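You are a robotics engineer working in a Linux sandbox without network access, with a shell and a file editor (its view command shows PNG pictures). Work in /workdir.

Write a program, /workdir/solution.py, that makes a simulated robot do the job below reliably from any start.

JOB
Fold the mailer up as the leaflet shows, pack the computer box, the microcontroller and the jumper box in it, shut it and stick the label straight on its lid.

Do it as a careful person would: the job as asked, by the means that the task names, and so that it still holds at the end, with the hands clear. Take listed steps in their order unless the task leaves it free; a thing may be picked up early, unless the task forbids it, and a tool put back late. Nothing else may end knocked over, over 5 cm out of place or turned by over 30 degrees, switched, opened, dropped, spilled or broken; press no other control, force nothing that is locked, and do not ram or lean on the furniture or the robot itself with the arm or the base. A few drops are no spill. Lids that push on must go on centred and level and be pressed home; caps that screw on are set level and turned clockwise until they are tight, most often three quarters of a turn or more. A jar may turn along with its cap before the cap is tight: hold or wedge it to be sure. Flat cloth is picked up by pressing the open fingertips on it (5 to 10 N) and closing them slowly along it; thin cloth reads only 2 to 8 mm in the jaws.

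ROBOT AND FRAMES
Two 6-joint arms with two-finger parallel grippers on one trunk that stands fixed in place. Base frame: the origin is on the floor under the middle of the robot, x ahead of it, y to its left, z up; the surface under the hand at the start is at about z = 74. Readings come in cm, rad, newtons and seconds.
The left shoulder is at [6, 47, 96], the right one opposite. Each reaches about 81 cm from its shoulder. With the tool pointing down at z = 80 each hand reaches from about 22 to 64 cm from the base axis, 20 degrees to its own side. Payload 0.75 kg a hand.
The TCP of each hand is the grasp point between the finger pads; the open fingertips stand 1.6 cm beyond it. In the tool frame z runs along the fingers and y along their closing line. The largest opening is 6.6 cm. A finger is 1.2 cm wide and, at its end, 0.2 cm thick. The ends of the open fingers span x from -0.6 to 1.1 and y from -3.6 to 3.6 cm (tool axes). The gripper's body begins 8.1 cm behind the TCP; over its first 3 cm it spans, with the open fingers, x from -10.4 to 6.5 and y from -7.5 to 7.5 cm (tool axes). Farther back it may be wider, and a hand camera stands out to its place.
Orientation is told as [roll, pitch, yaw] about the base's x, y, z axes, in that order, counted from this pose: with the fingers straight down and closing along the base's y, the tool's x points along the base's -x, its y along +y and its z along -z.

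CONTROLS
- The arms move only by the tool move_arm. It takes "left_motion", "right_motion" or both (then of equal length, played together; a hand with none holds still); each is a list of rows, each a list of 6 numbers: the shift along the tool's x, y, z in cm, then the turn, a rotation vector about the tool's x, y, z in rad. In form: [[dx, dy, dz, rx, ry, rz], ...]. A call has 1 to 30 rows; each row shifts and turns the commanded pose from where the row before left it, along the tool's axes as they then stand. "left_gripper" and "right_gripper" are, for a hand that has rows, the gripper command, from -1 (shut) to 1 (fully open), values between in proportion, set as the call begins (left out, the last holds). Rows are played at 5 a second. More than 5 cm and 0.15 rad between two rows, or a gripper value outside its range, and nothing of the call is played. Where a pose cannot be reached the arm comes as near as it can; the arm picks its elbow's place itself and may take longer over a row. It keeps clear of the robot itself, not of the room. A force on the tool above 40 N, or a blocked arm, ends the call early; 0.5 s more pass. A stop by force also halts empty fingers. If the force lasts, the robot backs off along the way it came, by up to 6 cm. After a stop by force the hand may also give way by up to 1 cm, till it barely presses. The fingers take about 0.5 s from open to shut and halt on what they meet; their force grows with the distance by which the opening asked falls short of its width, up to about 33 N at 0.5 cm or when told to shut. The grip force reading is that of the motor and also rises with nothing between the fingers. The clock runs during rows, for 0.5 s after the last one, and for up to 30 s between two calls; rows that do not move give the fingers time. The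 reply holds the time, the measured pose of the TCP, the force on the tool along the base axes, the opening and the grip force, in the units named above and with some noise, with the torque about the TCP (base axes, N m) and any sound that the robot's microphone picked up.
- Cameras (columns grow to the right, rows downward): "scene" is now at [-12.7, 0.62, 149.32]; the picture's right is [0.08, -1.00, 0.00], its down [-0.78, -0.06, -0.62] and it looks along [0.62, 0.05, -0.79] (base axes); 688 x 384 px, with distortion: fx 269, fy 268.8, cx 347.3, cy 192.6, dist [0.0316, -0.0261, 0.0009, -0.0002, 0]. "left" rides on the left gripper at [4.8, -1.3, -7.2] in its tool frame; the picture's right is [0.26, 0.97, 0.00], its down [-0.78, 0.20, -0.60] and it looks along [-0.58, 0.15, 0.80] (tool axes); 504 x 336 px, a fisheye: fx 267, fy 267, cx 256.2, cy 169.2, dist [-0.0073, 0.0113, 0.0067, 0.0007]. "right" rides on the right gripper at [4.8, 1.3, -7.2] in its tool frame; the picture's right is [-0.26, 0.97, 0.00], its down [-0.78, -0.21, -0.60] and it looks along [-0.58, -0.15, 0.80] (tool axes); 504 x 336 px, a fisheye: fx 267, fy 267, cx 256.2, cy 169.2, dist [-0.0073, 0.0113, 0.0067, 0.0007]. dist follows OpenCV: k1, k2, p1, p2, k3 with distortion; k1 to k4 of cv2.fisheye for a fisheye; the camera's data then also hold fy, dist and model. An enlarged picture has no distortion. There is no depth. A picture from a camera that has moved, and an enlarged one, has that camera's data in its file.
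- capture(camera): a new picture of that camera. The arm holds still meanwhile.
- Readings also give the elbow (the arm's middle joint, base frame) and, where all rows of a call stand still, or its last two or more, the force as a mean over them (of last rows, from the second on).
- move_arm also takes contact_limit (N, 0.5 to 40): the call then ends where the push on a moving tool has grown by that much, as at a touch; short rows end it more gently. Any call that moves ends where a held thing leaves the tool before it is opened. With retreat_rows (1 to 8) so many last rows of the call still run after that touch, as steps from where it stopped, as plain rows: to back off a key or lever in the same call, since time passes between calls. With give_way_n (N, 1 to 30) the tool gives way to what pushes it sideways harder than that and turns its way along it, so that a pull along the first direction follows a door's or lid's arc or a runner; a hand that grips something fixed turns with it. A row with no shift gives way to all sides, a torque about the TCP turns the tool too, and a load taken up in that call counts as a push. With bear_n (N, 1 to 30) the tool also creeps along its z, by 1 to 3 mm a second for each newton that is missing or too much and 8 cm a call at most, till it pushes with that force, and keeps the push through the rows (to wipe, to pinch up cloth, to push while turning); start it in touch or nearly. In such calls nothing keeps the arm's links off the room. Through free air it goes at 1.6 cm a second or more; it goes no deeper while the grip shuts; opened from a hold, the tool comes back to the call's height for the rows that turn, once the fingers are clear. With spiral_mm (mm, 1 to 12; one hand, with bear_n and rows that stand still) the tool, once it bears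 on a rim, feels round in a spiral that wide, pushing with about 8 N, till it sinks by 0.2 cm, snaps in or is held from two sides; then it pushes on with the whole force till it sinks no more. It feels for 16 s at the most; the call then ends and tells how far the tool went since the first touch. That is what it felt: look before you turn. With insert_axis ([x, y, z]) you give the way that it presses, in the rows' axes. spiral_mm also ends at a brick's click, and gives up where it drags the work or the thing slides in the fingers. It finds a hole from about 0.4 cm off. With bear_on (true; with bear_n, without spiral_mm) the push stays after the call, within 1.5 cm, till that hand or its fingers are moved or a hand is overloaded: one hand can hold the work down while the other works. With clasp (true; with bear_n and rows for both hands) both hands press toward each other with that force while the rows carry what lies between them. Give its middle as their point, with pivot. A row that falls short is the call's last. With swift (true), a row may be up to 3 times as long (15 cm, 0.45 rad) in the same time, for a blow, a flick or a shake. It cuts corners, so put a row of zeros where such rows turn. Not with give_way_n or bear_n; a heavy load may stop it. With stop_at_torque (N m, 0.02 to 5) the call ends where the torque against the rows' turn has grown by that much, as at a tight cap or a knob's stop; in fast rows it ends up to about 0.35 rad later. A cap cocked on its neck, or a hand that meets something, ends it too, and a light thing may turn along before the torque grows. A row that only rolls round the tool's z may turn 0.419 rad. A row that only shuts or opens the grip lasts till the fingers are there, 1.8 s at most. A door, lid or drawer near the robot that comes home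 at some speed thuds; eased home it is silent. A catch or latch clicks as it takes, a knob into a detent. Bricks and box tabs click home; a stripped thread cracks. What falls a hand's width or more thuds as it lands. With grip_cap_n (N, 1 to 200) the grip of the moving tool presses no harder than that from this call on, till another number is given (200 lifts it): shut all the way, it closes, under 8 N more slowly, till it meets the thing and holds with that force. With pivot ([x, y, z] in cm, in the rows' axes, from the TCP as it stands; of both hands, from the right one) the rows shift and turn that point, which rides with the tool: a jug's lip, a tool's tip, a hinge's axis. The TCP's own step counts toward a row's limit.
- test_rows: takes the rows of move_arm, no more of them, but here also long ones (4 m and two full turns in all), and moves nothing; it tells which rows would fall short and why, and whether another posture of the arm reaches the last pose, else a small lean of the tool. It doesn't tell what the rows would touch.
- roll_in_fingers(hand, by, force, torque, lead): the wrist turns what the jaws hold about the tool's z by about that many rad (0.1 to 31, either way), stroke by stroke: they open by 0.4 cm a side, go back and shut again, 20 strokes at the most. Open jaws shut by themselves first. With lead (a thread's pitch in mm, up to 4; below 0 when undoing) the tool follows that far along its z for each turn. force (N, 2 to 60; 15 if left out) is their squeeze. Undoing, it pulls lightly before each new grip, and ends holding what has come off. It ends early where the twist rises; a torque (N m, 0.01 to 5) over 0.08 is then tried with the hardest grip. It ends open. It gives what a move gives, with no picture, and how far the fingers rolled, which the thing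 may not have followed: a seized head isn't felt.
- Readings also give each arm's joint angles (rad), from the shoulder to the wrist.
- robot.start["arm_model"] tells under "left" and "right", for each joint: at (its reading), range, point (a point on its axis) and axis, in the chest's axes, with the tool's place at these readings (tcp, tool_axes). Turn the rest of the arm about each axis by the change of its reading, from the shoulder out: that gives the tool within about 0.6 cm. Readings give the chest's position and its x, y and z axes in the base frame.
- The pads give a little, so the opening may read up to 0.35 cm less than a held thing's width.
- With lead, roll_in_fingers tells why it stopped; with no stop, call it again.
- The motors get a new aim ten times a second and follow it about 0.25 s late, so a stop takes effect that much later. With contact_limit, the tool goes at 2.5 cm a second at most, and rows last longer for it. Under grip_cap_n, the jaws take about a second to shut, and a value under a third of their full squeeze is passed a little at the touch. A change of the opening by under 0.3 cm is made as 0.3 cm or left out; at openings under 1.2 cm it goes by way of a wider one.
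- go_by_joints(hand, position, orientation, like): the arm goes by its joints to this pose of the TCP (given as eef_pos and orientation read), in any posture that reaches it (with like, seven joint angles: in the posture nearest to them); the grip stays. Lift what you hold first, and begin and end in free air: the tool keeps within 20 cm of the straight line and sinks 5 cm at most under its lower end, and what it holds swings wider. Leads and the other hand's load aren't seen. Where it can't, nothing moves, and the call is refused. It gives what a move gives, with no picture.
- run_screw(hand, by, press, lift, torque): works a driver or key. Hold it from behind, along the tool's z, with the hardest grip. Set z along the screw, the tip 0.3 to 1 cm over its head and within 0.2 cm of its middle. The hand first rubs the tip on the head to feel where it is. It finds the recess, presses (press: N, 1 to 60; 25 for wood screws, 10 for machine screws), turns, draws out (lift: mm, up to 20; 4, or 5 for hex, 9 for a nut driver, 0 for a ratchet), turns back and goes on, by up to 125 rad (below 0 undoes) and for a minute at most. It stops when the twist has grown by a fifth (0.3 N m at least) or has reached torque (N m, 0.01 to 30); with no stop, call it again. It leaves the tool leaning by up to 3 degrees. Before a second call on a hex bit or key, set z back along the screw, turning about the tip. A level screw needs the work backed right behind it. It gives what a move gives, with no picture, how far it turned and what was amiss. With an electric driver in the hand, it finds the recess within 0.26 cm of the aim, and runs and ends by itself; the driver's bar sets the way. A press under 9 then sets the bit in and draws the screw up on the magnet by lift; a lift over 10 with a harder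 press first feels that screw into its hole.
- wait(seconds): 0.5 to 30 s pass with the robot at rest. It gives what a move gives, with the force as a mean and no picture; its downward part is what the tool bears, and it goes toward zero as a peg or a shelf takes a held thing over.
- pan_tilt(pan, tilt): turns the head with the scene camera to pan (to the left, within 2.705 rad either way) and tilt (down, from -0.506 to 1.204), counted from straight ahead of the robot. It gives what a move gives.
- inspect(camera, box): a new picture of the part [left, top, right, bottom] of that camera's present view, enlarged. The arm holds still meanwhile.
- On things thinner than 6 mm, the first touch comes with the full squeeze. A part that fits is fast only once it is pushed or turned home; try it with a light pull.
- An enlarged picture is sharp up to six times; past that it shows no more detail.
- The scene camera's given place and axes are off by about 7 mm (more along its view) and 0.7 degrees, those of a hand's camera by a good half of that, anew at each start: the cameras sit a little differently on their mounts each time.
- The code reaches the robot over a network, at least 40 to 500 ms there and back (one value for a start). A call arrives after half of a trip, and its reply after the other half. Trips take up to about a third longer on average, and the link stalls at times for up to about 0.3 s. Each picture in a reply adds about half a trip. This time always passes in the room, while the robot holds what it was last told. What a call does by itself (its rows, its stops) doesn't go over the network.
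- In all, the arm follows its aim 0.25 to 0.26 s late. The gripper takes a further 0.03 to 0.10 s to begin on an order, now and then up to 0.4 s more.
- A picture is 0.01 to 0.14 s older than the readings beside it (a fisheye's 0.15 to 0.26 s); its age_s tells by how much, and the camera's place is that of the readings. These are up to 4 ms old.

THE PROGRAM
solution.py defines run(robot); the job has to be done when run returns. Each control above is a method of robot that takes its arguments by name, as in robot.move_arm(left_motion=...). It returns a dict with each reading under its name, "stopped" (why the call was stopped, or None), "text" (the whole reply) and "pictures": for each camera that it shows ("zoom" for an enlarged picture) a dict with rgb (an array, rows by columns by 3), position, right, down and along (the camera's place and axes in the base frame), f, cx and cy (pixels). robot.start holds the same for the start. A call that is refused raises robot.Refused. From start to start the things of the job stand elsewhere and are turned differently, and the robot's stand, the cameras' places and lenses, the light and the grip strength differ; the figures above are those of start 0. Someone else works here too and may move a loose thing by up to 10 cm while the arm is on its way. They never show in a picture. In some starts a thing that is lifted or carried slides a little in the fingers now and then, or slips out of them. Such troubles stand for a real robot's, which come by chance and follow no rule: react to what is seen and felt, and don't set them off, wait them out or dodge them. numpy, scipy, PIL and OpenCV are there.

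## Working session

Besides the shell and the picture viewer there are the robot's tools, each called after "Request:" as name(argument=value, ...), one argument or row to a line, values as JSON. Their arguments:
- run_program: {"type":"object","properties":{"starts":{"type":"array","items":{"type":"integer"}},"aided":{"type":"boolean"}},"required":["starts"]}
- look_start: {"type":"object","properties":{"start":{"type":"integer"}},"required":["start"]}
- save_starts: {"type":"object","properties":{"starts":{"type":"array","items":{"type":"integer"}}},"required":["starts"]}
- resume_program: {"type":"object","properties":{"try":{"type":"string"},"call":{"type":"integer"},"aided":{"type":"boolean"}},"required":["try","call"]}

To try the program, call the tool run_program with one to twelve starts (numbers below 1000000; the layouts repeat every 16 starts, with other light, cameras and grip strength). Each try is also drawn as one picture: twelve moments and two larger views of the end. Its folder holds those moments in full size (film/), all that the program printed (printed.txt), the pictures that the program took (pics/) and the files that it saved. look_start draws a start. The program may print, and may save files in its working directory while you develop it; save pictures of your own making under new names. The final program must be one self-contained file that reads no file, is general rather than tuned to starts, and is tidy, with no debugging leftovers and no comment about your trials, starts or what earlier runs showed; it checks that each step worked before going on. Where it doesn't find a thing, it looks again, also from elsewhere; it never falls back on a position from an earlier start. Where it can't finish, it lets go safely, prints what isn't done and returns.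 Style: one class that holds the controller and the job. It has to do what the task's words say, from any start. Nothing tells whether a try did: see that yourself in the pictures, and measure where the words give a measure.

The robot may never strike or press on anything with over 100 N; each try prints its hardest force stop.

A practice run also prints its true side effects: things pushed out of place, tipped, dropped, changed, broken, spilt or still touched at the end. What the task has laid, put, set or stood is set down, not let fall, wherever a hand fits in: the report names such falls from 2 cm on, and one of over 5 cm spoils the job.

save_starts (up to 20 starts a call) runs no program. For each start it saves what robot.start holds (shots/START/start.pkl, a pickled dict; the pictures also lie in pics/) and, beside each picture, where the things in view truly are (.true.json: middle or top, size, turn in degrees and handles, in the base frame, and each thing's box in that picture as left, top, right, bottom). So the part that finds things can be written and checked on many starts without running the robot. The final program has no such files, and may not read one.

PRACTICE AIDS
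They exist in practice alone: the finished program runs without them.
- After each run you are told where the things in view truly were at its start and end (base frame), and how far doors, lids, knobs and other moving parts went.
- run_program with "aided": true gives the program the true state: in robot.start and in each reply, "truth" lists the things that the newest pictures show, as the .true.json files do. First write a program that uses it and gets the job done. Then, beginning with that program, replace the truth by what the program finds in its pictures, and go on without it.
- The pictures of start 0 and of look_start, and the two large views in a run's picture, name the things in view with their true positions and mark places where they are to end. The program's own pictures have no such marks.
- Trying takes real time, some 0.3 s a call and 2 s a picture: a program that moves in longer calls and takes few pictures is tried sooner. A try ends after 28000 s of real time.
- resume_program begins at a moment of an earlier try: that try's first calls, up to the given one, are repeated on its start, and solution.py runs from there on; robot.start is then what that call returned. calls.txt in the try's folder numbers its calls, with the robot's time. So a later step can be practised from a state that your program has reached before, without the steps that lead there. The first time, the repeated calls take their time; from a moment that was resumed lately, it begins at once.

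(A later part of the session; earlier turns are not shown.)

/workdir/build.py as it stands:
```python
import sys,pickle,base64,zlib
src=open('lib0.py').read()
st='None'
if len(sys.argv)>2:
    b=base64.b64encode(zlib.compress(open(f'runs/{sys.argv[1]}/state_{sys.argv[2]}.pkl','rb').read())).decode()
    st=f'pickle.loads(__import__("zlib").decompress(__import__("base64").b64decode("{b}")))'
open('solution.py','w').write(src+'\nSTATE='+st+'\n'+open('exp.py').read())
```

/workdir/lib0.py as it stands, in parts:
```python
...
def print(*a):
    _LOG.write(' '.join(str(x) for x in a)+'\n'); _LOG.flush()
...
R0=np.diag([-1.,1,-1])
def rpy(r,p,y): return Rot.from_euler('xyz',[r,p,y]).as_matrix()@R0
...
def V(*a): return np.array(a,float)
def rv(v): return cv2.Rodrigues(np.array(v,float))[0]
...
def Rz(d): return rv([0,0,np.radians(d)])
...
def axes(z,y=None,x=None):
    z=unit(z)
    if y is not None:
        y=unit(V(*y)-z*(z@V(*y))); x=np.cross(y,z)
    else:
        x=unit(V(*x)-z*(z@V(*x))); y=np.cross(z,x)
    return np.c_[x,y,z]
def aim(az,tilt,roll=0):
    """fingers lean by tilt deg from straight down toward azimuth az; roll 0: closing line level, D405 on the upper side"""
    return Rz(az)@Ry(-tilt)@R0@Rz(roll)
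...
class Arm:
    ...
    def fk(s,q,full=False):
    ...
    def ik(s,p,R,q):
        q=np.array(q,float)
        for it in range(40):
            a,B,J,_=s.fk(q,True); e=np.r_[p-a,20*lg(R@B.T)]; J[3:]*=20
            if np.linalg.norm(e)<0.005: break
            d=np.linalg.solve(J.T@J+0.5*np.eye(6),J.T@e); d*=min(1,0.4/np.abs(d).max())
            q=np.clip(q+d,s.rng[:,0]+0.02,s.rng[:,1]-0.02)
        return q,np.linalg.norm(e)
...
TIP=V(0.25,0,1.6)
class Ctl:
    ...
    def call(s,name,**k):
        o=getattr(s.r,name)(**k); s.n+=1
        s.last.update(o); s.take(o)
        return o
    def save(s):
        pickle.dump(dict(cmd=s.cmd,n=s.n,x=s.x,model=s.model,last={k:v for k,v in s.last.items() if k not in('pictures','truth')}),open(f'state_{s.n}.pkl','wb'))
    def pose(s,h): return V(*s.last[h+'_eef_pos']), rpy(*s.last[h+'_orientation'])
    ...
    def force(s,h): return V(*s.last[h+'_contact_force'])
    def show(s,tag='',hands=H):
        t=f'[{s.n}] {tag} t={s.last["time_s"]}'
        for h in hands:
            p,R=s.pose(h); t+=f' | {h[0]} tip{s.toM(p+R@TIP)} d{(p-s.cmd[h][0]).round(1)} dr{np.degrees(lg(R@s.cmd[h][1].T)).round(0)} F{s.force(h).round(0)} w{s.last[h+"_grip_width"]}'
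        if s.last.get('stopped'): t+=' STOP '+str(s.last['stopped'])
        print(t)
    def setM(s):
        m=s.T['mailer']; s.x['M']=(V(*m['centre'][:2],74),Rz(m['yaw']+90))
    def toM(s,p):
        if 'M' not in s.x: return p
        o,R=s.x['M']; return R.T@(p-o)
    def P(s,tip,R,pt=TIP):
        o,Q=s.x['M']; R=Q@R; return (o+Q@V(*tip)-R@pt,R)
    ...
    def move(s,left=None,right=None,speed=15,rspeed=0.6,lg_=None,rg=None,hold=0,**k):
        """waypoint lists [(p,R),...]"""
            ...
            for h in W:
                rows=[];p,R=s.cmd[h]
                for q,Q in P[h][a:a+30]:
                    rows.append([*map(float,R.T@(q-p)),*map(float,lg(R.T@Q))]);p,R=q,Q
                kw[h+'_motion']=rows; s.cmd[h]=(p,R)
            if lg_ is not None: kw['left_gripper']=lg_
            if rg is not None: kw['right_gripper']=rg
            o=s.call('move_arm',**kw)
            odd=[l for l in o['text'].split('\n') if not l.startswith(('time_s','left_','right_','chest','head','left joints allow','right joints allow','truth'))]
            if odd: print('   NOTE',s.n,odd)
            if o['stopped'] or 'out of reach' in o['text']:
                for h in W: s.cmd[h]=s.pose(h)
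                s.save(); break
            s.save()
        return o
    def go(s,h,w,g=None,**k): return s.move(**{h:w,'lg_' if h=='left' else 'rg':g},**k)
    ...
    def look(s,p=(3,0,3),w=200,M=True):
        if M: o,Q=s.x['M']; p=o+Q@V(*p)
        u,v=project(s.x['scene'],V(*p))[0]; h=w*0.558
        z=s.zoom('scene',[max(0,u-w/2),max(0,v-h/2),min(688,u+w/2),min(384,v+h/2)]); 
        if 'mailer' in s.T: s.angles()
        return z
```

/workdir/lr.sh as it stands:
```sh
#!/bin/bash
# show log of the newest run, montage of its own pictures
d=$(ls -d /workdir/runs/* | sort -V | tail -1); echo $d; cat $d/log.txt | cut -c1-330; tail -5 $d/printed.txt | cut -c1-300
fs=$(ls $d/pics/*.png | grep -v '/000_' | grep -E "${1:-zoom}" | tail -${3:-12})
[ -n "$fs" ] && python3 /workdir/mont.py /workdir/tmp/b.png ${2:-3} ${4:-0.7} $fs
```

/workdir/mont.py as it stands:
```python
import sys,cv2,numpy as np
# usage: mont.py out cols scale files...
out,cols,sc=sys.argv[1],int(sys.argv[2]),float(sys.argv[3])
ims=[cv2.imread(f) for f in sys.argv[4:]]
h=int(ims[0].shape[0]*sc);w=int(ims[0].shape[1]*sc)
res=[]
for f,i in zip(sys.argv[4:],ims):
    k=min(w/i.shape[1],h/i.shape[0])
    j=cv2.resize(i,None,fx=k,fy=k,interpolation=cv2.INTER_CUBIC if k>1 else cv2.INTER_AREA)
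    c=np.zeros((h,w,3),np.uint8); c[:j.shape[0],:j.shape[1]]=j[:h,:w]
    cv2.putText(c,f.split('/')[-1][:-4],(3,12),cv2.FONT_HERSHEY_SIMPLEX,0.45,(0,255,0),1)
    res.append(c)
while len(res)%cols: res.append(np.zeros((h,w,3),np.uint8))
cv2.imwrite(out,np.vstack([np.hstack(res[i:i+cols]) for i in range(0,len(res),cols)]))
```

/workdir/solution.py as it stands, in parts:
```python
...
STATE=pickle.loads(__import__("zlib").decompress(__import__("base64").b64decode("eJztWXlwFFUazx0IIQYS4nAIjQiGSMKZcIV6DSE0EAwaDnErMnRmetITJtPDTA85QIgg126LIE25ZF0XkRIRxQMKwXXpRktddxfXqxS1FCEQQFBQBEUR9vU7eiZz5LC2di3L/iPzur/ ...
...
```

Request:
resume_program(
  try="007_start3",
  call=24,
  aided=true,
)

```text
start 3: the program ran to its end; ended at 41 s after 6 calls; force stops 0; side effects: parcel is still touched; picture: runs/009_start3/film.png
truly, at the start (base frame, cm): mailer middle [34.5, -0.3, 74.1], turned -94.0 degrees; computer box middle [49.2, 21.6, 74.8], turned -86.0 degrees; mailer inside top [34.9, -0.3, 74.3], turned -94.0 degrees; microcontroller middle [29.3, -25.9, 74.8], turned 1.0 degrees; jumper box middle [62.8, 24.2, 74.8], turned -38.0 degrees; label middle [47.9, -23.3, 81.6], turned -80.0 degrees; mailer left wall top middle [35.7, 15.2, 74.1], turned to 0.0 degrees (shut 90.0, open 0.0); mailer left outer wall middle [35.4, 11.7, 74.1], turned to -0.0 degrees (shut 90.0, open 0.0); mailer left inner wall middle [35.9, 18.6, 74.1], turned to 0.0 degrees (shut 90.0, open 0.0); mailer left back ear middle [44.0, 10.0, 74.1], turned to 0.0 degrees (shut 90.0, open 0.0); mailer left front ear middle [26.7, 11.4, 74.1], turned to -0.0 degrees (shut 90.0, open 0.0); mailer right inner wall middle [33.1, -19.1, 74.1], turned to 0.0 degrees (shut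 90.0, open 0.0); mailer right wall top middle [33.4, -15.7, 74.1], turned to 0.0 degrees (shut 90.0, open 0.0); mailer right outer wall middle [33.6, -12.2, 74.1], turned to -0.0 degrees (shut 90.0, open 0.0); mailer left lid wing middle [52.7, 8.4, 74.1], turned to 0.0 degrees (shut 90.0, open 0.0); mailer back wall middle [43.3, -0.9, 74.1], turned to -0.0 degrees (shut 90.0, open 0.0)
truly, at the end (base frame, cm): mailer middle [35.0, -0.7, 74.1], turned -93.0 degrees; computer box middle [49.2, 21.6, 74.8], turned -86.0 degrees; mailer inside top [35.4, -0.7, 74.3], turned -93.0 degrees; microcontroller middle [29.3, -25.9, 74.8], turned 1.0 degrees; jumper box middle [62.8, 24.2, 74.8], turned -38.0 degrees; label middle [47.9, -23.3, 81.6], turned -80.0 degrees; mailer front wall middle [26.2, -0.2, 74.2], turned to 0.1 degrees (shut 90.0, open 0.0); mailer left outer wall middle [35.7, 11.3, 74.2], turned to 0.0 degrees (shut 90.0, open 0.0); mailer back wall middle [43.8, -1.2, 74.1], turned to 0.0 degrees (shut 90.0, open 0.0); mailer right inner wall middle [33.9, -19.6, 74.2], turned to 0.0 degrees (shut 90.0, open 0.0); mailer left front ear middle [27.0, 10.8, 74.2], turned to 0.0 degrees (shut 90.0, open 0.0); mailer right wall top middle [34.1, -16.2, 74.2], turned to -0.1 degrees (shut 90.0, open 0.0); mailer left back ear middle [44.3, 9.8, 74.2], turned to 0.0 degrees (shut 90.0, open 0.0); mailer left wall top middle [35.9, 14.8, 74.2], turned to -0.0 degrees (shut 90.0, open 0.0); mailer right outer wall middle [34.3, -12.7, 74.2], turned to 0.3 degrees (shut 90.0, open 0.0); mailer right front ear middle [25.7, -11.2, 74.2], turned to 0.0 degrees (shut 90.0, open 0.0)
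truly, parts that move: mailer left wall top turns from 90 (shut) to 0 (open) degrees: 0 at the start, 0 to 0 on the way, -0 at the end; mailer left outer wall turns from 90 (shut) to 0 (open) degrees: -0 at the start, -0 to 0.1 on the way, 0 at the end; mailer left inner wall turns from 90 (shut) to 0 (open) degrees: 0 at the start, 0 to 0 on the way, 0 at the end; mailer left back ear turns from 90 (shut) to 0 (open) degrees: 0 at the start, 0 to 0 on the way, 0 at the end; mailer left front ear turns from 90 (shut) to 0 (open) degrees: -0 at the start, -0 to -0 on the way, 0 at the end; mailer right inner wall turns from 90 (shut) to 0 (open) degrees: 0 at the start, -0.1 to 8.8 on the way, 0 at the end; mailer right wall top turns from 90 (shut) to 0 (open) degrees: 0 at the start, -0.1 to 9.1 on the way, -0.1 at the end; mailer right outer wall turns from 90 (shut) to 0 (open) degrees: -0 at the start, -0 to 5.9 on the way, 0.3 at the end
```

```bash
cd /workdir; ./lr.sh
```

```text
/workdir/runs/009_start3
[25] up t=28.0 | r tip[ -0.34 -18.51   6.51] d[-0.3 -0.5 -0.5] dr[-1.  1.  0.] F[ 0. -0. -4.] w0.0
   [26] mailer [35.0, -0.7, 74.1] -93.0 0 {'Lwall top': -0.0, 'Louter': 0.0, 'Lback ear': 0.0, 'Lfront ear': 0.0, 'Rinner': 0.0, 'Rwall top': -0.1, 'Router': 0.3, 'back': 0.0, 'front': 0.1, 'Rback ear': 0.1}
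[27] rel t=30.1 | r tip[ -0.28 -22.79   6.96] d[-0.2  0.2 -0. ] dr[-1.  1.  0.] F[ 3.  3. -3.] w0.0
   [28] mailer [35.0, -0.7, 74.1] -93.0 0 {'Lwall top': -0.0, 'Louter': 0.0, 'Lback ear': 0.0, 'Lfront ear': 0.0, 'Rinner': 0.0, 'Rwall top': -0.1, 'Router': 0.3, 'back': 0.0, 'front': 0.1, 'Rback ear': 0.1, 'Rfront ear': 0.0}
   [30] mailer [35.0, -0.7, 74.1] -93.0 0 {'Lwall top': -0.0, 'Louter': 0.0, 'Lback ear': 0.0, 'Lfront ear': 0.0, 'Rinner': 0.0, 'Rwall top': -0.1, 'Router': 0.3, 'back': 0.0, 'front': 0.1, 'Rfront ear': 0.0}
```

```bash
cd /workdir; cat > exp.py <<'E'
def touch(c,h,x,y,R,pt,z0=1.0):
    c.go(h,c.P((x,y,z0),R,pt),hold=1)
    z=z0; last=None
    while z>-3:
        z-=0.4; c.go(h,c.P((x,y,z),R,pt))
        p,Q=c.pose(h); zz=c.toM(p+Q@pt)[2]
        if zz-z>0.75 and c.force(h)[2]>5: break
    print('table at',round(zz,2),'cmd',round(z,2),c.force(h))
    return zz
def run(robot):
    c=Ctl(robot,STATE); c.setM()
    for name,g,tilt,yaw in (('c0',-1,0,0),('c20',-1,20,0),('o60',1,60,0),('o45y',1,45,25),('o20',1,20,0)):
        R=Rz(yaw)@axes(aim(90,tilt)[:,2],x=(-1,0,0))
        pt=TIP+(V(0,-3.4*np.sign(R[2,1]),0) if g>0 else 0)
        c.go('right',[c.P((0,-23.2,4),R,pt)],g,hold=1)
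        zt=touch(c,'right',0,-23.2,R,pt)
        def st(tag):
            p,Q=c.pose('right'); print(name,tag,c.toM(p+Q@pt),c.force('right'))
        c.go('right',c.P((0,-20.9,zt-0.6),R,pt),speed=3,hold=1); st('push')
        c.go('right',c.P((0,-20.9,zt+1.2),R,pt),speed=3,hold=1); st('lift')
        c.look((0,-20,1),60)
        R2=Rz(yaw)@axes(aim(90,max(tilt,45))[:,2],x=(-1,0,0))
        c.go('right',[c.P((0,-20.9,zt+1.5),R2,pt),c.P((0,-19,zt+1.0),R2,pt)],speed=3,hold=1); st('in')
        c.look((0,-20,1),60)
        c.go('right',[c.P((0,-24,2),R2,pt),c.P((0,-24,4),R2,pt)])
        c.setM()
E
python3 build.py 006_start3 10
```

```text
(no output)
```

Request:
resume_program(
  try="006_start3",
  call=10,
  aided=true,
)

```text
start 3: the program ran to its end; ended at 83 s after 71 calls; force stops 7, the hardest at 67 N; side effects: parcel is still touched; picture: runs/010_start3/film.png
truly, at the start (base frame, cm): mailer middle [34.5, -0.3, 74.1], turned -94.0 degrees; computer box middle [49.2, 21.6, 74.8], turned -86.0 degrees; mailer inside top [34.9, -0.3, 74.3], turned -94.0 degrees; microcontroller middle [29.3, -25.9, 74.8], turned 1.0 degrees; jumper box middle [62.8, 24.2, 74.8], turned -38.0 degrees; label middle [47.9, -23.3, 81.6], turned -80.0 degrees; mailer left wall top middle [35.7, 15.2, 74.1], turned to 0.0 degrees (shut 90.0, open 0.0); mailer left outer wall middle [35.4, 11.7, 74.1], turned to -0.0 degrees (shut 90.0, open 0.0); mailer left inner wall middle [35.9, 18.6, 74.1], turned to 0.0 degrees (shut 90.0, open 0.0); mailer left back ear middle [44.0, 10.0, 74.1], turned to 0.0 degrees (shut 90.0, open 0.0); mailer left front ear middle [26.7, 11.4, 74.1], turned to -0.0 degrees (shut 90.0, open 0.0); mailer right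 inner wall middle [33.1, -19.1, 74.1], turned to 0.0 degrees (shut 90.0, open 0.0); mailer right wall top middle [33.4, -15.7, 74.1], turned to 0.0 degrees (shut 90.0, open 0.0); mailer right outer wall middle [33.6, -12.2, 74.1], turned to -0.0 degrees (shut 90.0, open 0.0); mailer left lid wing middle [52.7, 8.4, 74.1], turned to 0.0 degrees (shut 90.0, open 0.0); mailer back wall middle [43.3, -0.9, 74.1], turned to -0.0 degrees (shut 90.0, open 0.0)
truly, at the end (base frame, cm): mailer middle [35.0, -0.6, 74.1], turned -94.0 degrees; computer box middle [49.2, 21.6, 74.8], turned -86.0 degrees; mailer inside top [35.4, -0.7, 74.3], turned -94.0 degrees; microcontroller middle [29.1, -26.0, 74.8], turned 1.0 degrees; jumper box middle [62.8, 24.2, 74.8], turned -38.0 degrees; label middle [47.9, -23.3, 81.6], turned -80.0 degrees; mailer front wall middle [26.2, -0.1, 74.2], turned to 0.2 degrees (shut 90.0, open 0.0); mailer right inner wall middle [33.8, -19.5, 74.2], turned to -0.0 degrees (shut 90.0, open 0.0); mailer left outer wall middle [35.8, 11.3, 74.2], turned to 0.0 degrees (shut 90.0, open 0.0); mailer back wall middle [43.8, -1.2, 74.1], turned to 0.0 degrees (shut 90.0, open 0.0); mailer right wall top middle [34.0, -16.1, 74.2], turned to 0.0 degrees (shut 90.0, open 0.0); mailer left front ear middle [27.0, 10.9, 74.2], turned to 0.0 degrees (shut 90.0, open 0.0); mailer left back ear middle [44.3, 9.8, 74.2], turned to 0.0 degrees (shut 90.0, open 0.0); mailer left wall top middle [36.0, 14.8, 74.2], turned to -0.0 degrees (shut 90.0, open 0.0); mailer right outer wall middle [34.2, -12.6, 74.2], turned to 0.0 degrees (shut 90.0, open 0.0); mailer right front ear middle [25.6, -11.0, 74.2], turned to 0.0 degrees (shut 90.0, open 0.0)
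truly, parts that move: mailer left wall top turns from 90 (shut) to 0 (open) degrees: 0 at the start, 0 to 0 on the way, -0 at the end; mailer left outer wall turns from 90 (shut) to 0 (open) degrees: -0 at the start, -0 to 0.2 on the way, 0 at the end; mailer left inner wall turns from 90 (shut) to 0 (open) degrees: 0 at the start, 0 to 0 on the way, 0 at the end; mailer left back ear turns from 90 (shut) to 0 (open) degrees: 0 at the start, 0 to 0 on the way, 0 at the end; mailer left front ear turns from 90 (shut) to 0 (open) degrees: -0 at the start, -0 to -0 on the way, 0 at the end; mailer right inner wall turns from 90 (shut) to 0 (open) degrees: 0 at the start, 0 to 0.1 on the way, -0 at the end; mailer right wall top turns from 90 (shut) to 0 (open) degrees: 0 at the start, 0 to 0.1 on the way, 0 at the end; mailer right outer wall turns from 90 (shut) to 0 (open) degrees: -0 at the start, -0 to 0.1 on the way, 0 at the end
```

```bash
cd /workdir; ./lr.sh zoom 4 10 0.5
```

```text
/workdir/runs/010_start3
table at -0.15 cmd -1.0 [-1.9 -3.8 12.1]
c0 push [  0.16 -23.48  -0.16] [-10.7 -21.   20.4]
c0 lift [ -0.46 -21.71   0.73] [ 0.4  0.  -4. ]
   [20] mailer [34.8, -0.7, 74.1] -94.0 0 {'Lwall top': 0.0, 'Louter': 0.2, 'Lback ear': 0.0, 'Lfront ear': 0.0, 'Rinner': 0.1, 'Rwall top': 0.1, 'Router': 0.1, 'back': 0.0, 'front': 0.2, 'Rback ear': 0.1, 'Rfront ear': 0.0}
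c0 in [ -0.22 -19.42   1.32] [-1.7 -1.8  2.6]
   [22] mailer [34.8, -0.7, 74.1] -94.0 0 {'Lwall top': 0.0, 'Louter': 0.2, 'Lback ear': 0.0, 'Lfront ear': 0.0, 'Rinner': 0.1, 'Rwall top': 0.1, 'Router': 0.1, 'back': 0.0, 'front': 0.2, 'Rback ear': 0.1, 'Rfront ear': 0.0}
table at -0.43 cmd -1.4 [ -8.6 -10.9  23. ]
   NOTE 32 ['stops so far: 1, the hardest at 43 N', 'stopped in row 5 (right hand): the force on the tool passed its limit at 43 N (the readings are from after the stop); the commanded pose is now the measured one']
c20 push [ -0.08 -23.38  -0.4 ] [-1.3 -2.4  5.7]
   NOTE 33 ['stops so far: 1, the hardest at 43 N']
c20 lift [ -0.14 -21.46   0.2 ] [ 1.5 -0.4 -2.3]
   [34] mailer [34.9, -0.8, 74.1] -94.0 0 {'Lwall top': 0.0, 'Louter': 0.2, 'Lback ear': 0.0, 'Lfront ear': 0.0, 'Rinner': 0.1, 'Rwall top': 0.1, 'Router': 0.1, 'back': 0.0, 'front': 0.2, 'Rback ear': 0.1}
   NOTE 35 ['stops so far: 1, the hardest at 43 N']
c20 in [  0.18 -19.28   0.74] [-1.9 -1.7  3.3]
   [36] mailer [34.9, -0.8, 74.1] -94.0 0 {'Lwall top': 0.0, 'Louter': 0.2, 'Lback ear': 0.0, 'Lfront ear': 0.0, 'Rinner': 0.1, 'Rwall top': 0.1, 'Router': 0.1, 'back': 0.0, 'front': 0.2, 'Rback ear': 0.1}
   NOTE 37 ['stops so far: 1, the hardest at 43 N']
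   NOTE 38 ['stops so far: 1, the hardest at 43 N']
   NOTE 39 ['stops so far: 1, the hardest at 43 N']
   NOTE 40 ['stops so far: 1, the hardest at 43 N']
   NOTE 41 ['stops so far: 1, the hardest at 43 N']
   NOTE 42 ['stops so far: 1, the hardest at 43 N']
   NOTE 43 ['stops so far: 1, the hardest at 43 N']
   NOTE 44 ['stops so far: 1, the hardest at 43 N']
table at -0.01 cmd -1.0 [-10.2  -6.9  31.9]
   NOTE 45 ['stops so far: 2, the hardest at 45 N', 'stopped in row 3 (right hand): the force on the tool passed its limit at 45 N (the readings are from after the stop); the commanded pose is now the measured one']
o60 push [  0.15 -23.04  -0.  ] [0.4 0.4 2.4]
   NOTE 46 ['stops so far: 2, the hardest at 45 N']
o60 lift [ -0.39 -21.23   0.63] [-1.8 -1.  -3.8]
   [47] mailer [34.9, -0.8, 74.1] -94.0 0 {'Lwall top': -0.0, 'Louter': 0.2, 'Lback ear': 0.0, 'Lfront ear': 0.0, 'Rinner': 0.1, 'Rwall top': 0.1, 'Router': 0.1, 'back': 0.0, 'front': 0.2, 'Rback ear': 0.1}
   NOTE 48 ['stops so far: 2, the hardest at 45 N']
o60 in [ -0.01 -19.32   1.15] [-2.8 -1.8  2.3]
   [49] mailer [34.9, -0.8, 74.1] -94.0 0 {'Lwall top': -0.0, 'Louter': 0.2, 'Lback ear': 0.0, 'Lfront ear': 0.0, 'Rinner': 0.1, 'Rwall top': 0.1, 'Router': 0.1, 'back': 0.0, 'front': 0.2, 'Rback ear': 0.1}
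   NOTE 50 ['stops so far: 2, the hardest at 45 N']
   NOTE 51 ['stops so far: 2, the hardest at 45 N']
   NOTE 52 ['stops so far: 2, the hardest at 45 N']
   NOTE 53 ['stops so far: 2, the hardest at 45 N']
   NOTE 54 ['stops so far: 2, the hardest at 45 N']
   NOTE 55 ['stops so far: 2, the hardest at 45 N']
   NOTE 56 ['stops so far: 2, the hardest at 45 N']
   NOTE 57 ['stops so far: 2, the hardest at 45 N']
   NOTE 58 ['stops so far: 2, the hardest at 45 N']
   NOTE 59 ['stops so far: 2, the hardest at 45 N']
table at -0.86 cmd -1.8 [ -8.5 -11.8  25.9]
   NOTE 60 ['stops so far: 3, the hardest at 45 N', 'stopped in row 5 (right hand): the force on the tool passed its limit at 40 N (the readings are from after the stop); the commanded pose is now the measured one']
o45y push [ -0.09 -23.48  -0.79] [-0.1  0.6  2.5]
   NOTE 61 ['stops so far: 3, the hardest at 45 N']
o45y lift [ -0.52 -21.5   -0.35] [-0.7 -0.6 -3.1]
   [62] mailer [35.0, -0.6, 74.1] -94.0 0 {'Lwall top': -0.0, 'Louter': 0.0, 'Lback ear': 0.0, 'Lfront ear': 0.0, 'Rinner': -0.0, 'Rwall top': 0.0, 'Router': 0.0, 'back': 0.0, 'front': 0.2, 'Rback ear': 0.1}
   NOTE 63 ['stops so far: 3, the hardest at 45 N']
o45y in [ -0.03 -19.44   0.16] [-2.9 -2.3  3. ]
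   [64] mailer [35.0, -0.6, 74.1] -94.0 0 {'Lwall top': -0.0, 'Louter': 0.0, 'Lback ear': 0.0, 'Lfront ear': 0.0, 'Rinner': -0.0, 'Rwall top': 0.0, 'Router': 0.0, 'back': 0.0, 'front': 0.2, 'Rback ear': 0.1}
   NOTE 65 ['stops so far: 3, the hardest at 45 N']
   NOTE 66 ['stops so far: 3, the hardest at 45 N']
   NOTE 67 ['stops so far: 3, the hardest at 45 N']
   NOTE 68 ['stops so far: 3, the hardest at 45 N']
   NOTE 69 ['stops so far: 3, the hardest at 45 N']
   NOTE 70 ['stops so far: 3, the hardest at 45 N']
   NOTE 71 ['stops so far: 3, the hardest at 45 N']
   NOTE 72 ['stops so far: 3, the hardest at 45 N']
   NOTE 73 ['stops so far: 4, the hardest at 45 N', 'stopped in row 1 (right hand): the force on the tool passed its limit at 41 N (the readings are from after the stop); the commanded pose is now the measured one']
   NOTE 74 ['stops so far: 5, the hardest at 54 N', 'stopped in row 1 (right hand): the force on the tool passed its limit at 54 N (the readings are from after the stop); the commanded pose is now the measured one']
   NOTE 75 ['stops so far: 6, the hardest at 67 N', 'stopped in row 1 (right hand): the force on the tool passed its limit at 67 N (the readings are from after the stop); the commanded pose is now the measured one']
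table at -0.32 cmd -2.2 [-0.6 -1.   5.1]
   NOTE 76 ['stops so far: 7, the hardest at 67 N', 'stopped in row 5 (right hand): the force on the tool passed its limit at 48 N (the readings are from after the stop); the commanded pose is now the measured one']
o20 push [  0.19 -23.47  -0.3 ] [-0.9 -1.7  7.4]
   NOTE 77 ['stops so far: 7, the hardest at 67 N']
o20 lift [ -0.24 -21.58   0.21] [ 0.4 -1.6 -3.1]
   [78] mailer [35.0, -0.6, 74.1] -94.0 0 {'Lwall top': -0.0, 'Louter': 0.0, 'Lback ear': 0.0, 'Lfront ear': 0.0, 'Rinner': -0.0, 'Rwall top': 0.0, 'Router': 0.0, 'back': 0.0, 'front': 0.2, 'Rback ear': 0.1, 'Rfront ear': 0.0}
   NOTE 79 ['stops so far: 7, the hardest at 67 N']
o20 in [  0.   -19.35   0.86] [-2.  -1.9  2.9]
   [80] mailer [35.0, -0.6, 74.1] -94.0 0 {'Lwall top': -0.0, 'Louter': 0.0, 'Lback ear': 0.0, 'Lfront ear': 0.0, 'Rinner': -0.0, 'Rwall top': 0.0, 'Router': 0.0, 'back': 0.0, 'front': 0.2, 'Rback ear': 0.1, 'Rfront ear': 0.0}
   NOTE 81 ['stops so far: 7, the hardest at 67 N']
```

View /workdir/tmp/b.png

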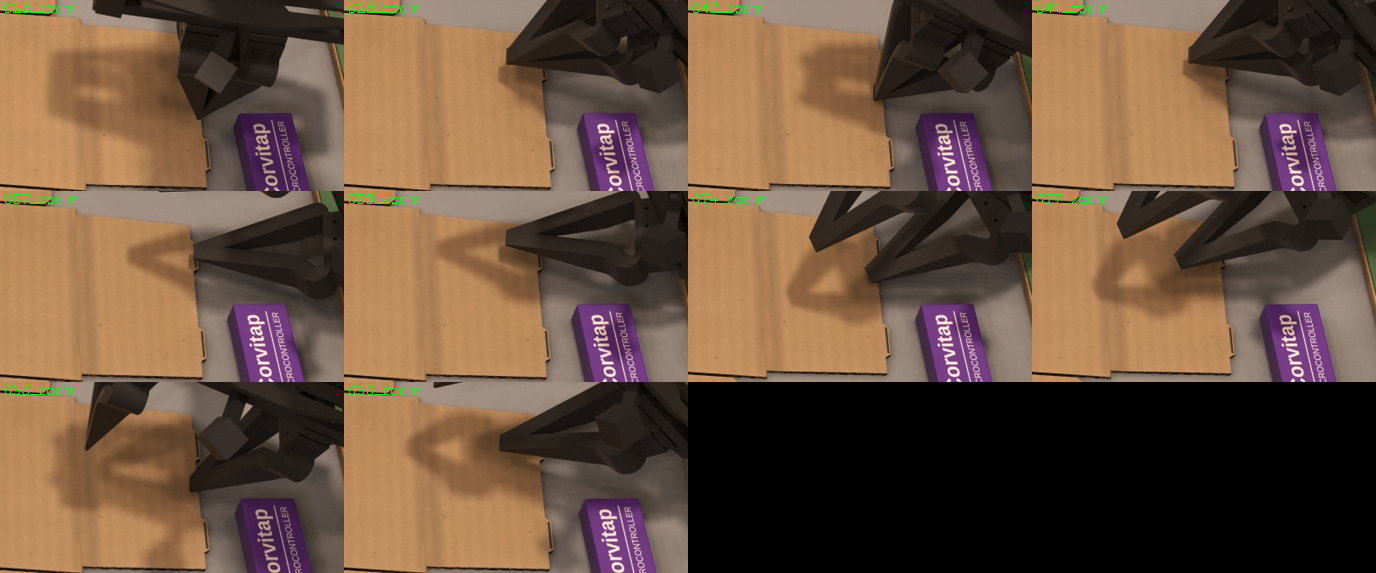

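```bash
cd /workdir; sed -i "s/'right joints allow','truth'))/'right joints allow','truth','stops so far'))/" lib0.py; python3 - <<'E'
from lib0 import *
import glob
np.set_printoptions(precision=3,suppress=True,linewidth=200)
for run in ['006_start3','007_start3']:
  fs=sorted(glob.glob(f'runs/{run}/state_*.pkl'),key=lambda f:int(f.split('_')[-1][:-4]))
  pq={}
  for f in fs:
    st=pickle.load(open(f,'rb')); L=st['last']
    for h in ['right']:
        A=Arm(st['model'][h],V(0.01,0,95.99)); q=np.array(L[h+'_joint angles'])[[0,1,3,4,5,6]]
        qm,_=A.ik(V(*L[h+'_eef_pos']),rpy(*L[h+'_orientation']),q)
        qc,e=A.ik(*st['cmd'][h],q)
        p,R,J,_=A.fk(q,True); J[:3]/=100
        tau=J.T@np.r_[L[h+'_contact_force'],L[h+'_torque']]
        dq=qc-pq.get(h,qc); pq[h]=qc
        print(st['n'],'dqc',(dq*1000).round(0),'err',((qm-qc)*1000).round(0),'tau',tau.round(2))
E
```

```text
2 dqc [0. 0. 0. 0. 0. 0.] err [  0.  13. -18.  -0.  26.  -3.] tau [ 0.19  0.04  0.01  0.14  0.02 -0.01]
3 dqc [ -375.    95.   792.  1366.  -719. -1517.] err [  9. -22. -11. -52.   2.  57.] tau [-0.03 -0.82 -0.74  0.23  0.08  0.04]
4 dqc [   0.  147.   -8.  188.  -15. -233.] err [  4. -17.   0. -39.   2.  45.] tau [ 0.01 -0.8  -0.23  0.1   0.36  0.05]
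5 dqc [  0.  38.  -5.  45.   0. -55.] err [  4. -19.   5. -39.   1.  44.] tau [ 0.03 -0.77  0.22 -0.04  0.41  0.01]
6 dqc [  0.  19.  -3.  22.   1. -27.] err [  4. -19.   7. -41.  -1.  45.] tau [ 0.17 -0.41  0.63 -0.11  0.38  0.06]
7 dqc [  0.  19.  -3.  21.   1. -26.] err [  4. -20.   7. -35.  -2.  41.] tau [ 0.11 -0.38  0.44 -0.09  0.33  0.02]
8 dqc [  0.  19.  -4.  21.   1. -26.] err [  2. -19.   7. -37.  -1.  43.] tau [-0.09 -0.44  0.25 -0.03  0.23  0.05]
9 dqc [ 0. -0. -0. -0. -0.  0.] err [  2. -19.   7. -34.  -2.  39.] tau [ 0.15 -0.63  0.61 -0.13  0.45  0.06]
10 dqc [0. 0. 0. 0. 0. 0.] err [  2. -19.   7. -34.  -2.  39.] tau [ 0.15 -0.63  0.61 -0.13  0.45  0.06]
11 dqc [ 32.  -3. -14.   9. -10.  27.] err [ -0. -16.   8. -31.  -5.  31.] tau [ 0.42  0.11  0.76 -0.35  0.21 -0.15]
12 dqc [16.  2. -8.  8. -5.  9.] err [ -3. -17.   8. -34.  -3.  33.] tau [ 0.13  0.01  0.94 -0.34  0.12 -0.11]
13 dqc [16.  2. -8.  7. -5.  9.] err [ -4. -19.   7. -39.  -3.  38.] tau [ 0.23  0.14  0.97 -0.33  0.18 -0.08]
14 dqc [15.  3. -9.  7. -5. 10.] err [ -4. -22.   9. -40.  -3.  39.] tau [-0.03 -0.25  0.71 -0.3   0.18 -0.13]
15 dqc [15.  3. -9.  6. -5. 10.] err [ -4. -23.  10. -39.  -3.  36.] tau [ 0.19  0.17  0.88 -0.25  0.12 -0.04]
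16 dqc [15.  3. -9.  6. -5. 10.] err [ -5. -23.  11. -38.  -3.  34.] tau [ 0.05 -0.39  0.74 -0.28  0.24 -0.11]
17 dqc [0. 0. 0. 0. 0. 0.] err [ -5. -23.  11. -38.  -3.  34.] tau [ 0.05 -0.39  0.74 -0.28  0.24 -0.11]
18 dqc [ -0. -29.   5. -35.  -3.  42.] err [ -4.  -3.   6. -38.  -2.  36.] tau [-0.32  1.11  0.22 -0.08 -0.5  -0.04]
19 dqc [ -0. -36.   6. -45.  -2.  54.] err [ -3.  -0.   0. -35.  -1.  35.] tau [-0.73  1.21 -0.19  0.03 -0.75 -0.03]
20 dqc [ -0. -53.   6. -70.  -1.  85.] err [ -3.  -3.  -3. -41.  -1.  38.] tau [-0.61  0.95 -0.57  0.08 -0.74 -0.05]
21 dqc [0. 0. 0. 0. 0. 0.] err [ -3.  -3.  -3. -41.  -1.  38.] tau [-0.61  0.95 -0.57  0.08 -0.74 -0.05]
11 dqc [0. 0. 0. 0. 0. 0.] err [  6. -20.   8. -29.  -3.  39.] tau [ 0.08 -0.42  0.45 -0.06  0.33  0.06]
12 dqc [  0.  11.  -3.  12.   1. -15.] err [  5. -22.   8. -40.  -1.  44.] tau [ 0.23 -1.71  1.4  -0.31  0.96  0.07]
13 dqc [ 23.  -1. -10.   8.  -7.  17.] err [-18. -20.  17. -45.   5.  33.] tau [-0.9  -1.2   3.72 -0.97  0.48 -0.03]
14 dqc [16.  2. -8.  8. -5.  9.] err [ -1. -24.  10. -36.  -5.  36.] tau [ 0.07 -0.31  0.71 -0.3   0.21 -0.12]
15 dqc [16.  2. -8.  8. -5.  9.] err [-12. -25.  16. -38.  -4.  34.] tau [-0.45 -0.27  1.8  -0.55  0.05 -0.11]
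16 dqc [15.  2. -8.  7. -5.  9.] err [-25. -28.  20. -46.  -5.  34.] tau [-1.24 -0.93  3.   -0.84  0.02 -0.13]
17 dqc [15.  2. -9.  7. -5. 10.] err [-37. -29.  22. -45.  -6.  33.] tau [-1.96 -1.32  3.82 -1.01 -0.07 -0.13]
18 dqc [0. 0. 0. 0. 0. 0.] err [-37. -29.  22. -45.  -6.  33.] tau [-1.96 -1.32  3.82 -1.01 -0.07 -0.13]
19 dqc [ -0. -18.   4. -20.  -2.  25.] err [-38. -11.  15. -38.  -6.  34.] tau [-2.15  0.52  2.76 -0.6  -0.87  0.  ]
20 dqc [ -0. -18.   4. -21.  -2.  25.] err [-35.  -1.  10. -36. -11.  35.] tau [-2.47  1.92  1.73 -0.35 -1.65  0.  ]
21 dqc [ -0. -18.   3. -21.  -1.  26.] err [-35.   1.   7. -41. -12.  36.] tau [-2.55  2.24  1.99 -0.44 -1.78  0.01]
22 dqc [ -0. -36.   6. -44.  -2.  54.] err [-32.   3.   2. -42. -11.  34.] tau [-1.94  1.68  1.25 -0.35 -1.47 -0.05]
23 dqc [ -0. -54.   6. -69.   0.  84.] err [-24.   2.  -6. -43.  -7.  41.] tau [-1.65  0.69 -0.09  0.02 -1.14  0.02]
24 dqc [0. 0. 0. 0. 0. 0.] err [-24.   2.  -6. -43.  -7.  41.] tau [-1.65  0.69 -0.09  0.02 -1.14  0.02]
```

```bash
cd /workdir; cat > exp.py <<'E'
def run(robot):
    c=Ctl(robot,STATE)
    rng=np.random.default_rng(0)
    for k,(pl,Rl,pr,Rr) in enumerate(((V(33,14,90),aim(-60,10,0),V(33,-14,90),aim(60,10,0)),(V(40,10,88),aim(-90,45,90),V(30,-25,88),aim(90,35,-90)))):
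        for h,p,R in (('left',pl,Rl),('right',pr,Rr)):
            o=c.call('go_by_joints',hand=h,position=list(p),orientation=list(Rot.from_matrix(R@R0.T).as_euler('xyz'))); c.cmd[h]=(p,R); c.save(); c.show('gbj')
            if k==0: print(o['text'][-400:])
        for i in range(18):
            a=0.5 if i%3 else 1.5
            c.move(left=(pl+rng.normal(0,a,3),rv(rng.normal(0,0.04*a,3))@Rl),right=(pr+rng.normal(0,a,3),rv(rng.normal(0,0.04*a,3))@Rr),speed=5,hold=2*(i%2))
E
python3 build.py; cat > an1.py <<'E'
from lib0 import *
import glob,sys
np.set_printoptions(precision=3,suppress=True,linewidth=200)
run=sys.argv[1]
fs=sorted(glob.glob(f'runs/{run}/state_*.pkl'),key=lambda f:int(f.split('_')[-1][:-4]))
import cv2
D={h:[] for h in H}
for h in H:
    pq=None
    for f in fs[1:]:
        st=pickle.load(open(f,'rb')); L=st['last']
        A=Arm(st['model'][h],V(0.01,0,95.99)); q=np.array(L[h+'_joint angles'])[[0,1,3,4,5,6]]
        qm,_=A.ik(V(*L[h+'_eef_pos']),rpy(*L[h+'_orientation']),q)
        qc,e=A.ik(*st['cmd'][h],q)
        if pq is not None: D[h].append(np.r_[qc-pq,qm-qc,qm-pm,q,st['n']])
        pq=qc;pm=qm
    D[h]=np.array(D[h])
im=np.full((600,1500,3),255,np.uint8)
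for r,h in enumerate(H):
    for j in range(6):
        cx,cy=125+250*j,150+300*r
        cv2.line(im,(cx-120,cy),(cx+120,cy),(0,0,0));cv2.line(im,(cx,cy-140),(cx,cy+140),(0,0,0))
        for y in (-20,-10,10,20): cv2.line(im,(cx-120,cy-y*5),(cx+120,cy-y*5),(220,220,220))
        for d in D[h]:
            cv2.circle(im,(int(cx+np.clip(d[12+j]*2000,-120,120)),int(cy-d[6+j]*5000)),3,(255,0,0) if d[-1]<21 else (0,0,255),-1)
cv2.imwrite(sys.argv[2],im)
E
```

```text
(no output)
```

Request:
run_program(
  starts=[3,20],
  aided=true,
)

```text
start 3: the program ran to its end; ended at 58 s after 40 calls; force stops 0; side effects: none; picture: runs/011_start3/film.png
truly, at the start (base frame, cm): mailer middle [34.5, -0.3, 74.1], turned -94.0 degrees; computer box middle [49.2, 21.6, 74.8], turned -86.0 degrees; mailer inside top [34.9, -0.3, 74.3], turned -94.0 degrees; microcontroller middle [29.3, -25.9, 74.8], turned 1.0 degrees; jumper box middle [62.8, 24.2, 74.8], turned -38.0 degrees; label middle [47.9, -23.3, 81.6], turned -80.0 degrees; mailer left wall top middle [35.7, 15.2, 74.1], turned to 0.0 degrees (shut 90.0, open 0.0); mailer left outer wall middle [35.4, 11.7, 74.1], turned to -0.0 degrees (shut 90.0, open 0.0); mailer left inner wall middle [35.9, 18.6, 74.1], turned to 0.0 degrees (shut 90.0, open 0.0); mailer left back ear middle [44.0, 10.0, 74.1], turned to 0.0 degrees (shut 90.0, open 0.0); mailer left front ear middle [26.7, 11.4, 74.1], turned to -0.0 degrees (shut 90.0, open 0.0); mailer right inner wall middle [33.1, -19.1, 74.1], turned to 0.0 degrees (shut 90.0, open 0.0); mailer right wall top middle [33.4, -15.7, 74.1], turned to 0.0 degrees (shut 90.0, open 0.0); mailer right outer wall middle [33.6, -12.2, 74.1], turned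 to -0.0 degrees (shut 90.0, open 0.0); mailer left lid wing middle [52.7, 8.4, 74.1], turned to 0.0 degrees (shut 90.0, open 0.0); mailer back wall middle [43.3, -0.9, 74.1], turned to -0.0 degrees (shut 90.0, open 0.0)
truly, at the end (base frame, cm): mailer middle [34.5, -0.3, 74.1], turned -94.0 degrees; computer box middle [49.2, 21.6, 74.8], turned -86.0 degrees; mailer inside top [34.9, -0.3, 74.3], turned -94.0 degrees; microcontroller middle [29.3, -25.9, 74.8], turned 1.0 degrees; jumper box middle [62.8, 24.2, 74.8], turned -38.0 degrees; label middle [47.9, -23.3, 81.6], turned -80.0 degrees; mailer left outer wall middle [35.4, 11.7, 74.1], turned to -0.0 degrees (shut 90.0, open 0.0); mailer left wall top middle [35.7, 15.2, 74.1], turned to 0.0 degrees (shut 90.0, open 0.0); mailer left back ear middle [44.0, 10.0, 74.1], turned to 0.0 degrees (shut 90.0, open 0.0); mailer left inner wall middle [35.9, 18.6, 74.1], turned to 0.0 degrees (shut 90.0, open 0.0); mailer right inner wall middle [33.1, -19.1, 74.1], turned to 0.0 degrees (shut 90.0, open 0.0); mailer left front ear middle [26.7, 11.4, 74.1], turned to -0.0 degrees (shut 90.0, open 0.0); mailer right wall top middle [33.4, -15.7, 74.1], turned to 0.0 degrees (shut 90.0, open 0.0); mailer back wall middle [43.3, -0.9, 74.1], turned to -0.0 degrees (shut 90.0, open 0.0); mailer front wall middle [25.8, 0.4, 74.1], turned to 0.0 degrees (shut 90.0, open 0.0); mailer right outer wall middle [33.6, -12.2, 74.1], turned to -0.0 degrees (shut 90.0, open 0.0)
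truly, parts that move: mailer left wall top turns from 90 (shut) to 0 (open) degrees: 0 at the start, 0 to 0 on the way, 0 at the end; mailer left outer wall turns from 90 (shut) to 0 (open) degrees: -0 at the start, -0 to -0 on the way, -0 at the end; mailer left inner wall turns from 90 (shut) to 0 (open) degrees: 0 at the start, 0 to 0 on the way, 0 at the end; mailer left back ear turns from 90 (shut) to 0 (open) degrees: 0 at the start, 0 to 0 on the way, 0 at the end; mailer left front ear turns from 90 (shut) to 0 (open) degrees: -0 at the start, -0 to -0 on the way, -0 at the end; mailer right inner wall turns from 90 (shut) to 0 (open) degrees: 0 at the start, 0 to 0 on the way, 0 at the end; mailer right wall top turns from 90 (shut) to 0 (open) degrees: 0 at the start, 0 to 0 on the way, 0 at the end; mailer right outer wall turns from 90 (shut) to 0 (open) degrees: -0 at the start, -0 to -0 on the way, -0 at the end

start 20: the program ran to its end; ended at 67 s after 40 calls; force stops 0; side effects: none; picture: runs/011_start20/film.png
truly, at the start (base frame, cm): mailer middle [28.7, 8.8, 74.1], turned -102.0 degrees; computer box middle [45.1, 25.6, 74.8], turned -96.0 degrees; mailer inside top [29.1, 8.7, 74.3], turned -102.0 degrees; microcontroller middle [36.0, -11.7, 74.8], turned -26.0 degrees; jumper box middle [57.1, 28.2, 74.8], turned -155.0 degrees; label middle [42.7, -17.6, 81.6], turned -83.0 degrees; mailer right back ear middle [34.9, -3.7, 74.1], turned to 0.0 degrees (shut 90.0, open 0.0); mailer right outer wall middle [26.2, -2.9, 74.1], turned to -0.0 degrees (shut 90.0, open 0.0); mailer right lid wing middle [43.7, -4.6, 74.1], turned to 0.0 degrees (shut 90.0, open 0.0); mailer right wall top middle [25.5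, -6.3, 74.1], turned to 0.0 degrees (shut 90.0, open 0.0); mailer right inner wall middle [24.8, -9.7, 74.1], turned to 0.0 degrees (shut 90.0, open 0.0); mailer back wall middle [37.3, 7.0, 74.1], turned to -0.0 degrees (shut 90.0, open 0.0); label feeder middle [48.7, -16.8, 77.7], turned -83.0 degrees; mailer lid middle [45.7, 5.2, 74.1], turned to -0.0 degrees (shut 90.0, open 0.0); mailer right front ear middle [17.9, -0.1, 74.1], turned to -0.0 degrees (shut 90.0, open 0.0); mailer tuck flap middle [53.8, 3.5, 74.1], turned to -0.0 degrees (shut 90.0, open 0.0)
truly, at the end (base frame, cm): mailer middle [28.7, 8.8, 74.1], turned -102.0 degrees; computer box middle [45.1, 25.6, 74.8], turned -96.0 degrees; mailer inside top [29.1, 8.7, 74.3], turned -102.0 degrees; microcontroller middle [36.0, -11.7, 74.8], turned -26.0 degrees; jumper box middle [57.1, 28.2, 74.8], turned -155.0 degrees; label middle [42.7, -17.6, 81.6], turned -83.0 degrees; mailer back wall middle [37.3, 7.0, 74.1], turned to -0.0 degrees (shut 90.0, open 0.0); mailer left back ear middle [39.4, 17.8, 74.1], turned to 0.0 degrees (shut 90.0, open 0.0); mailer lid middle [45.7, 5.2, 74.1], turned to -0.0 degrees (shut 90.0, open 0.0); mailer left lid wing middle [47.9, 15.0, 74.1], turned to 0.0 degrees (shut 90.0, open 0.0); mailer left outer wall middle [31.2, 20.6, 74.1], turned to -0.0 degrees (shut 90.0, open 0.0); mailer right back ear middle [34.9, -3.7, 74.1], turned to 0.0 degrees (shut 90.0, open 0.0); mailer left wall top middle [31.9, 24.0, 74.1], turned to 0.0 degrees (shut 90.0, open 0.0); mailer right lid wing middle [43.7, -4.6, 74.1], turned to 0.0 degrees (shut 90.0, open 0.0); mailer right inner wall middle [24.8, -9.7, 74.1], turned to 0.0 degrees (shut 90.0, open 0.0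); mailer tuck flap middle [53.8, 3.5, 74.1], turned to -0.0 degrees (shut 90.0, open 0.0)
truly, parts that move: mailer right back ear turns from 90 (shut) to 0 (open) degrees: 0 at the start, 0 to 0 on the way, 0 at the end; mailer right outer wall turns from 90 (shut) to 0 (open) degrees: -0 at the start, -0 to -0 on the way, -0 at the end; mailer right lid wing turns from 90 (shut) to 0 (open) degrees: 0 at the start, 0 to 0 on the way, 0 at the end; mailer right wall top turns from 90 (shut) to 0 (open) degrees: 0 at the start, 0 to 0 on the way, 0 at the end; mailer right inner wall turns from 90 (shut) to 0 (open) degrees: 0 at the start, 0 to 0 on the way, 0 at the end; mailer back wall turns from 90 (shut) to 0 (open) degrees: -0 at the start, -0 to -0 on the way, -0 at the end; mailer lid turns from 90 (shut) to 0 (open) degrees: -0 at the start, -0 to -0 on the way, -0 at the end; mailer right front ear turns from 90 (shut) to 0 (open) degrees: -0 at the start, -0 to -0 on the way, -0 at the end
```

```bash
cd /workdir; ls runs | tail -2; r=($(ls runs | sort -V| tail -2)); head -30 runs/${r[0]}/log.txt | cut -c1-200 | grep -v '^[lrch][eih]'; python3 an1.py ${r[0]} tmp/a1.png; python3 an1.py ${r[1]} tmp/a2.png; python3 mont.py tmp/a.png 1 0.8 tmp/a1.png tmp/a2.png
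```

```text
011_start20
011_start3
[1] gbj t=1.5 | l tip[32.88 14.33 87.14] d[-0.1  0.3 -1.2] dr[1. 1. 1.] F[ 4. -4. -1.] w6.6 | r tip[ 36.29 -20.15  96.62] d[-0. -0.  0.] dr[-1.  1.  0.] F[-2. -2. -1.] w6.6
, 98.22]
[2] gbj t=2.9 | l tip[32.86 14.34 87.13] d[-0.1  0.3 -1.2] dr[1. 1. 0.] F[ 3. -4. -2.] w6.6 | r tip[ 33.12 -14.31  88.07] d[ 0.1 -0.3 -0.3] dr[-1.  1. -1.] F[0. 0. 2.] w6.6
 89.69]
[21] gbj t=29.9 | l tip[39.99  8.91 86.31] d[-0.2  0.  -0.5] dr[ 0.  0. -0.] F[-1.  1.  1.] w6.6 | r tip[ 32.53 -13.23  87.26] d[-0.5 -0.4 -0.7] dr[-1.  1.  0.] F[-3. -4.  1.] w6.6
[22] gbj t=33.2 | l tip[39.98  8.93 86.26] d[-0.3  0.1 -0.6] dr[ 0.  1. -0.] F[-1.  0.  1.] w6.6 | r tip[ 29.99 -24.02  86.09] d[-0.2  0.1 -0.6] dr[-0.  1. -0.] F[ 3.  2. -2.] w6.6
```

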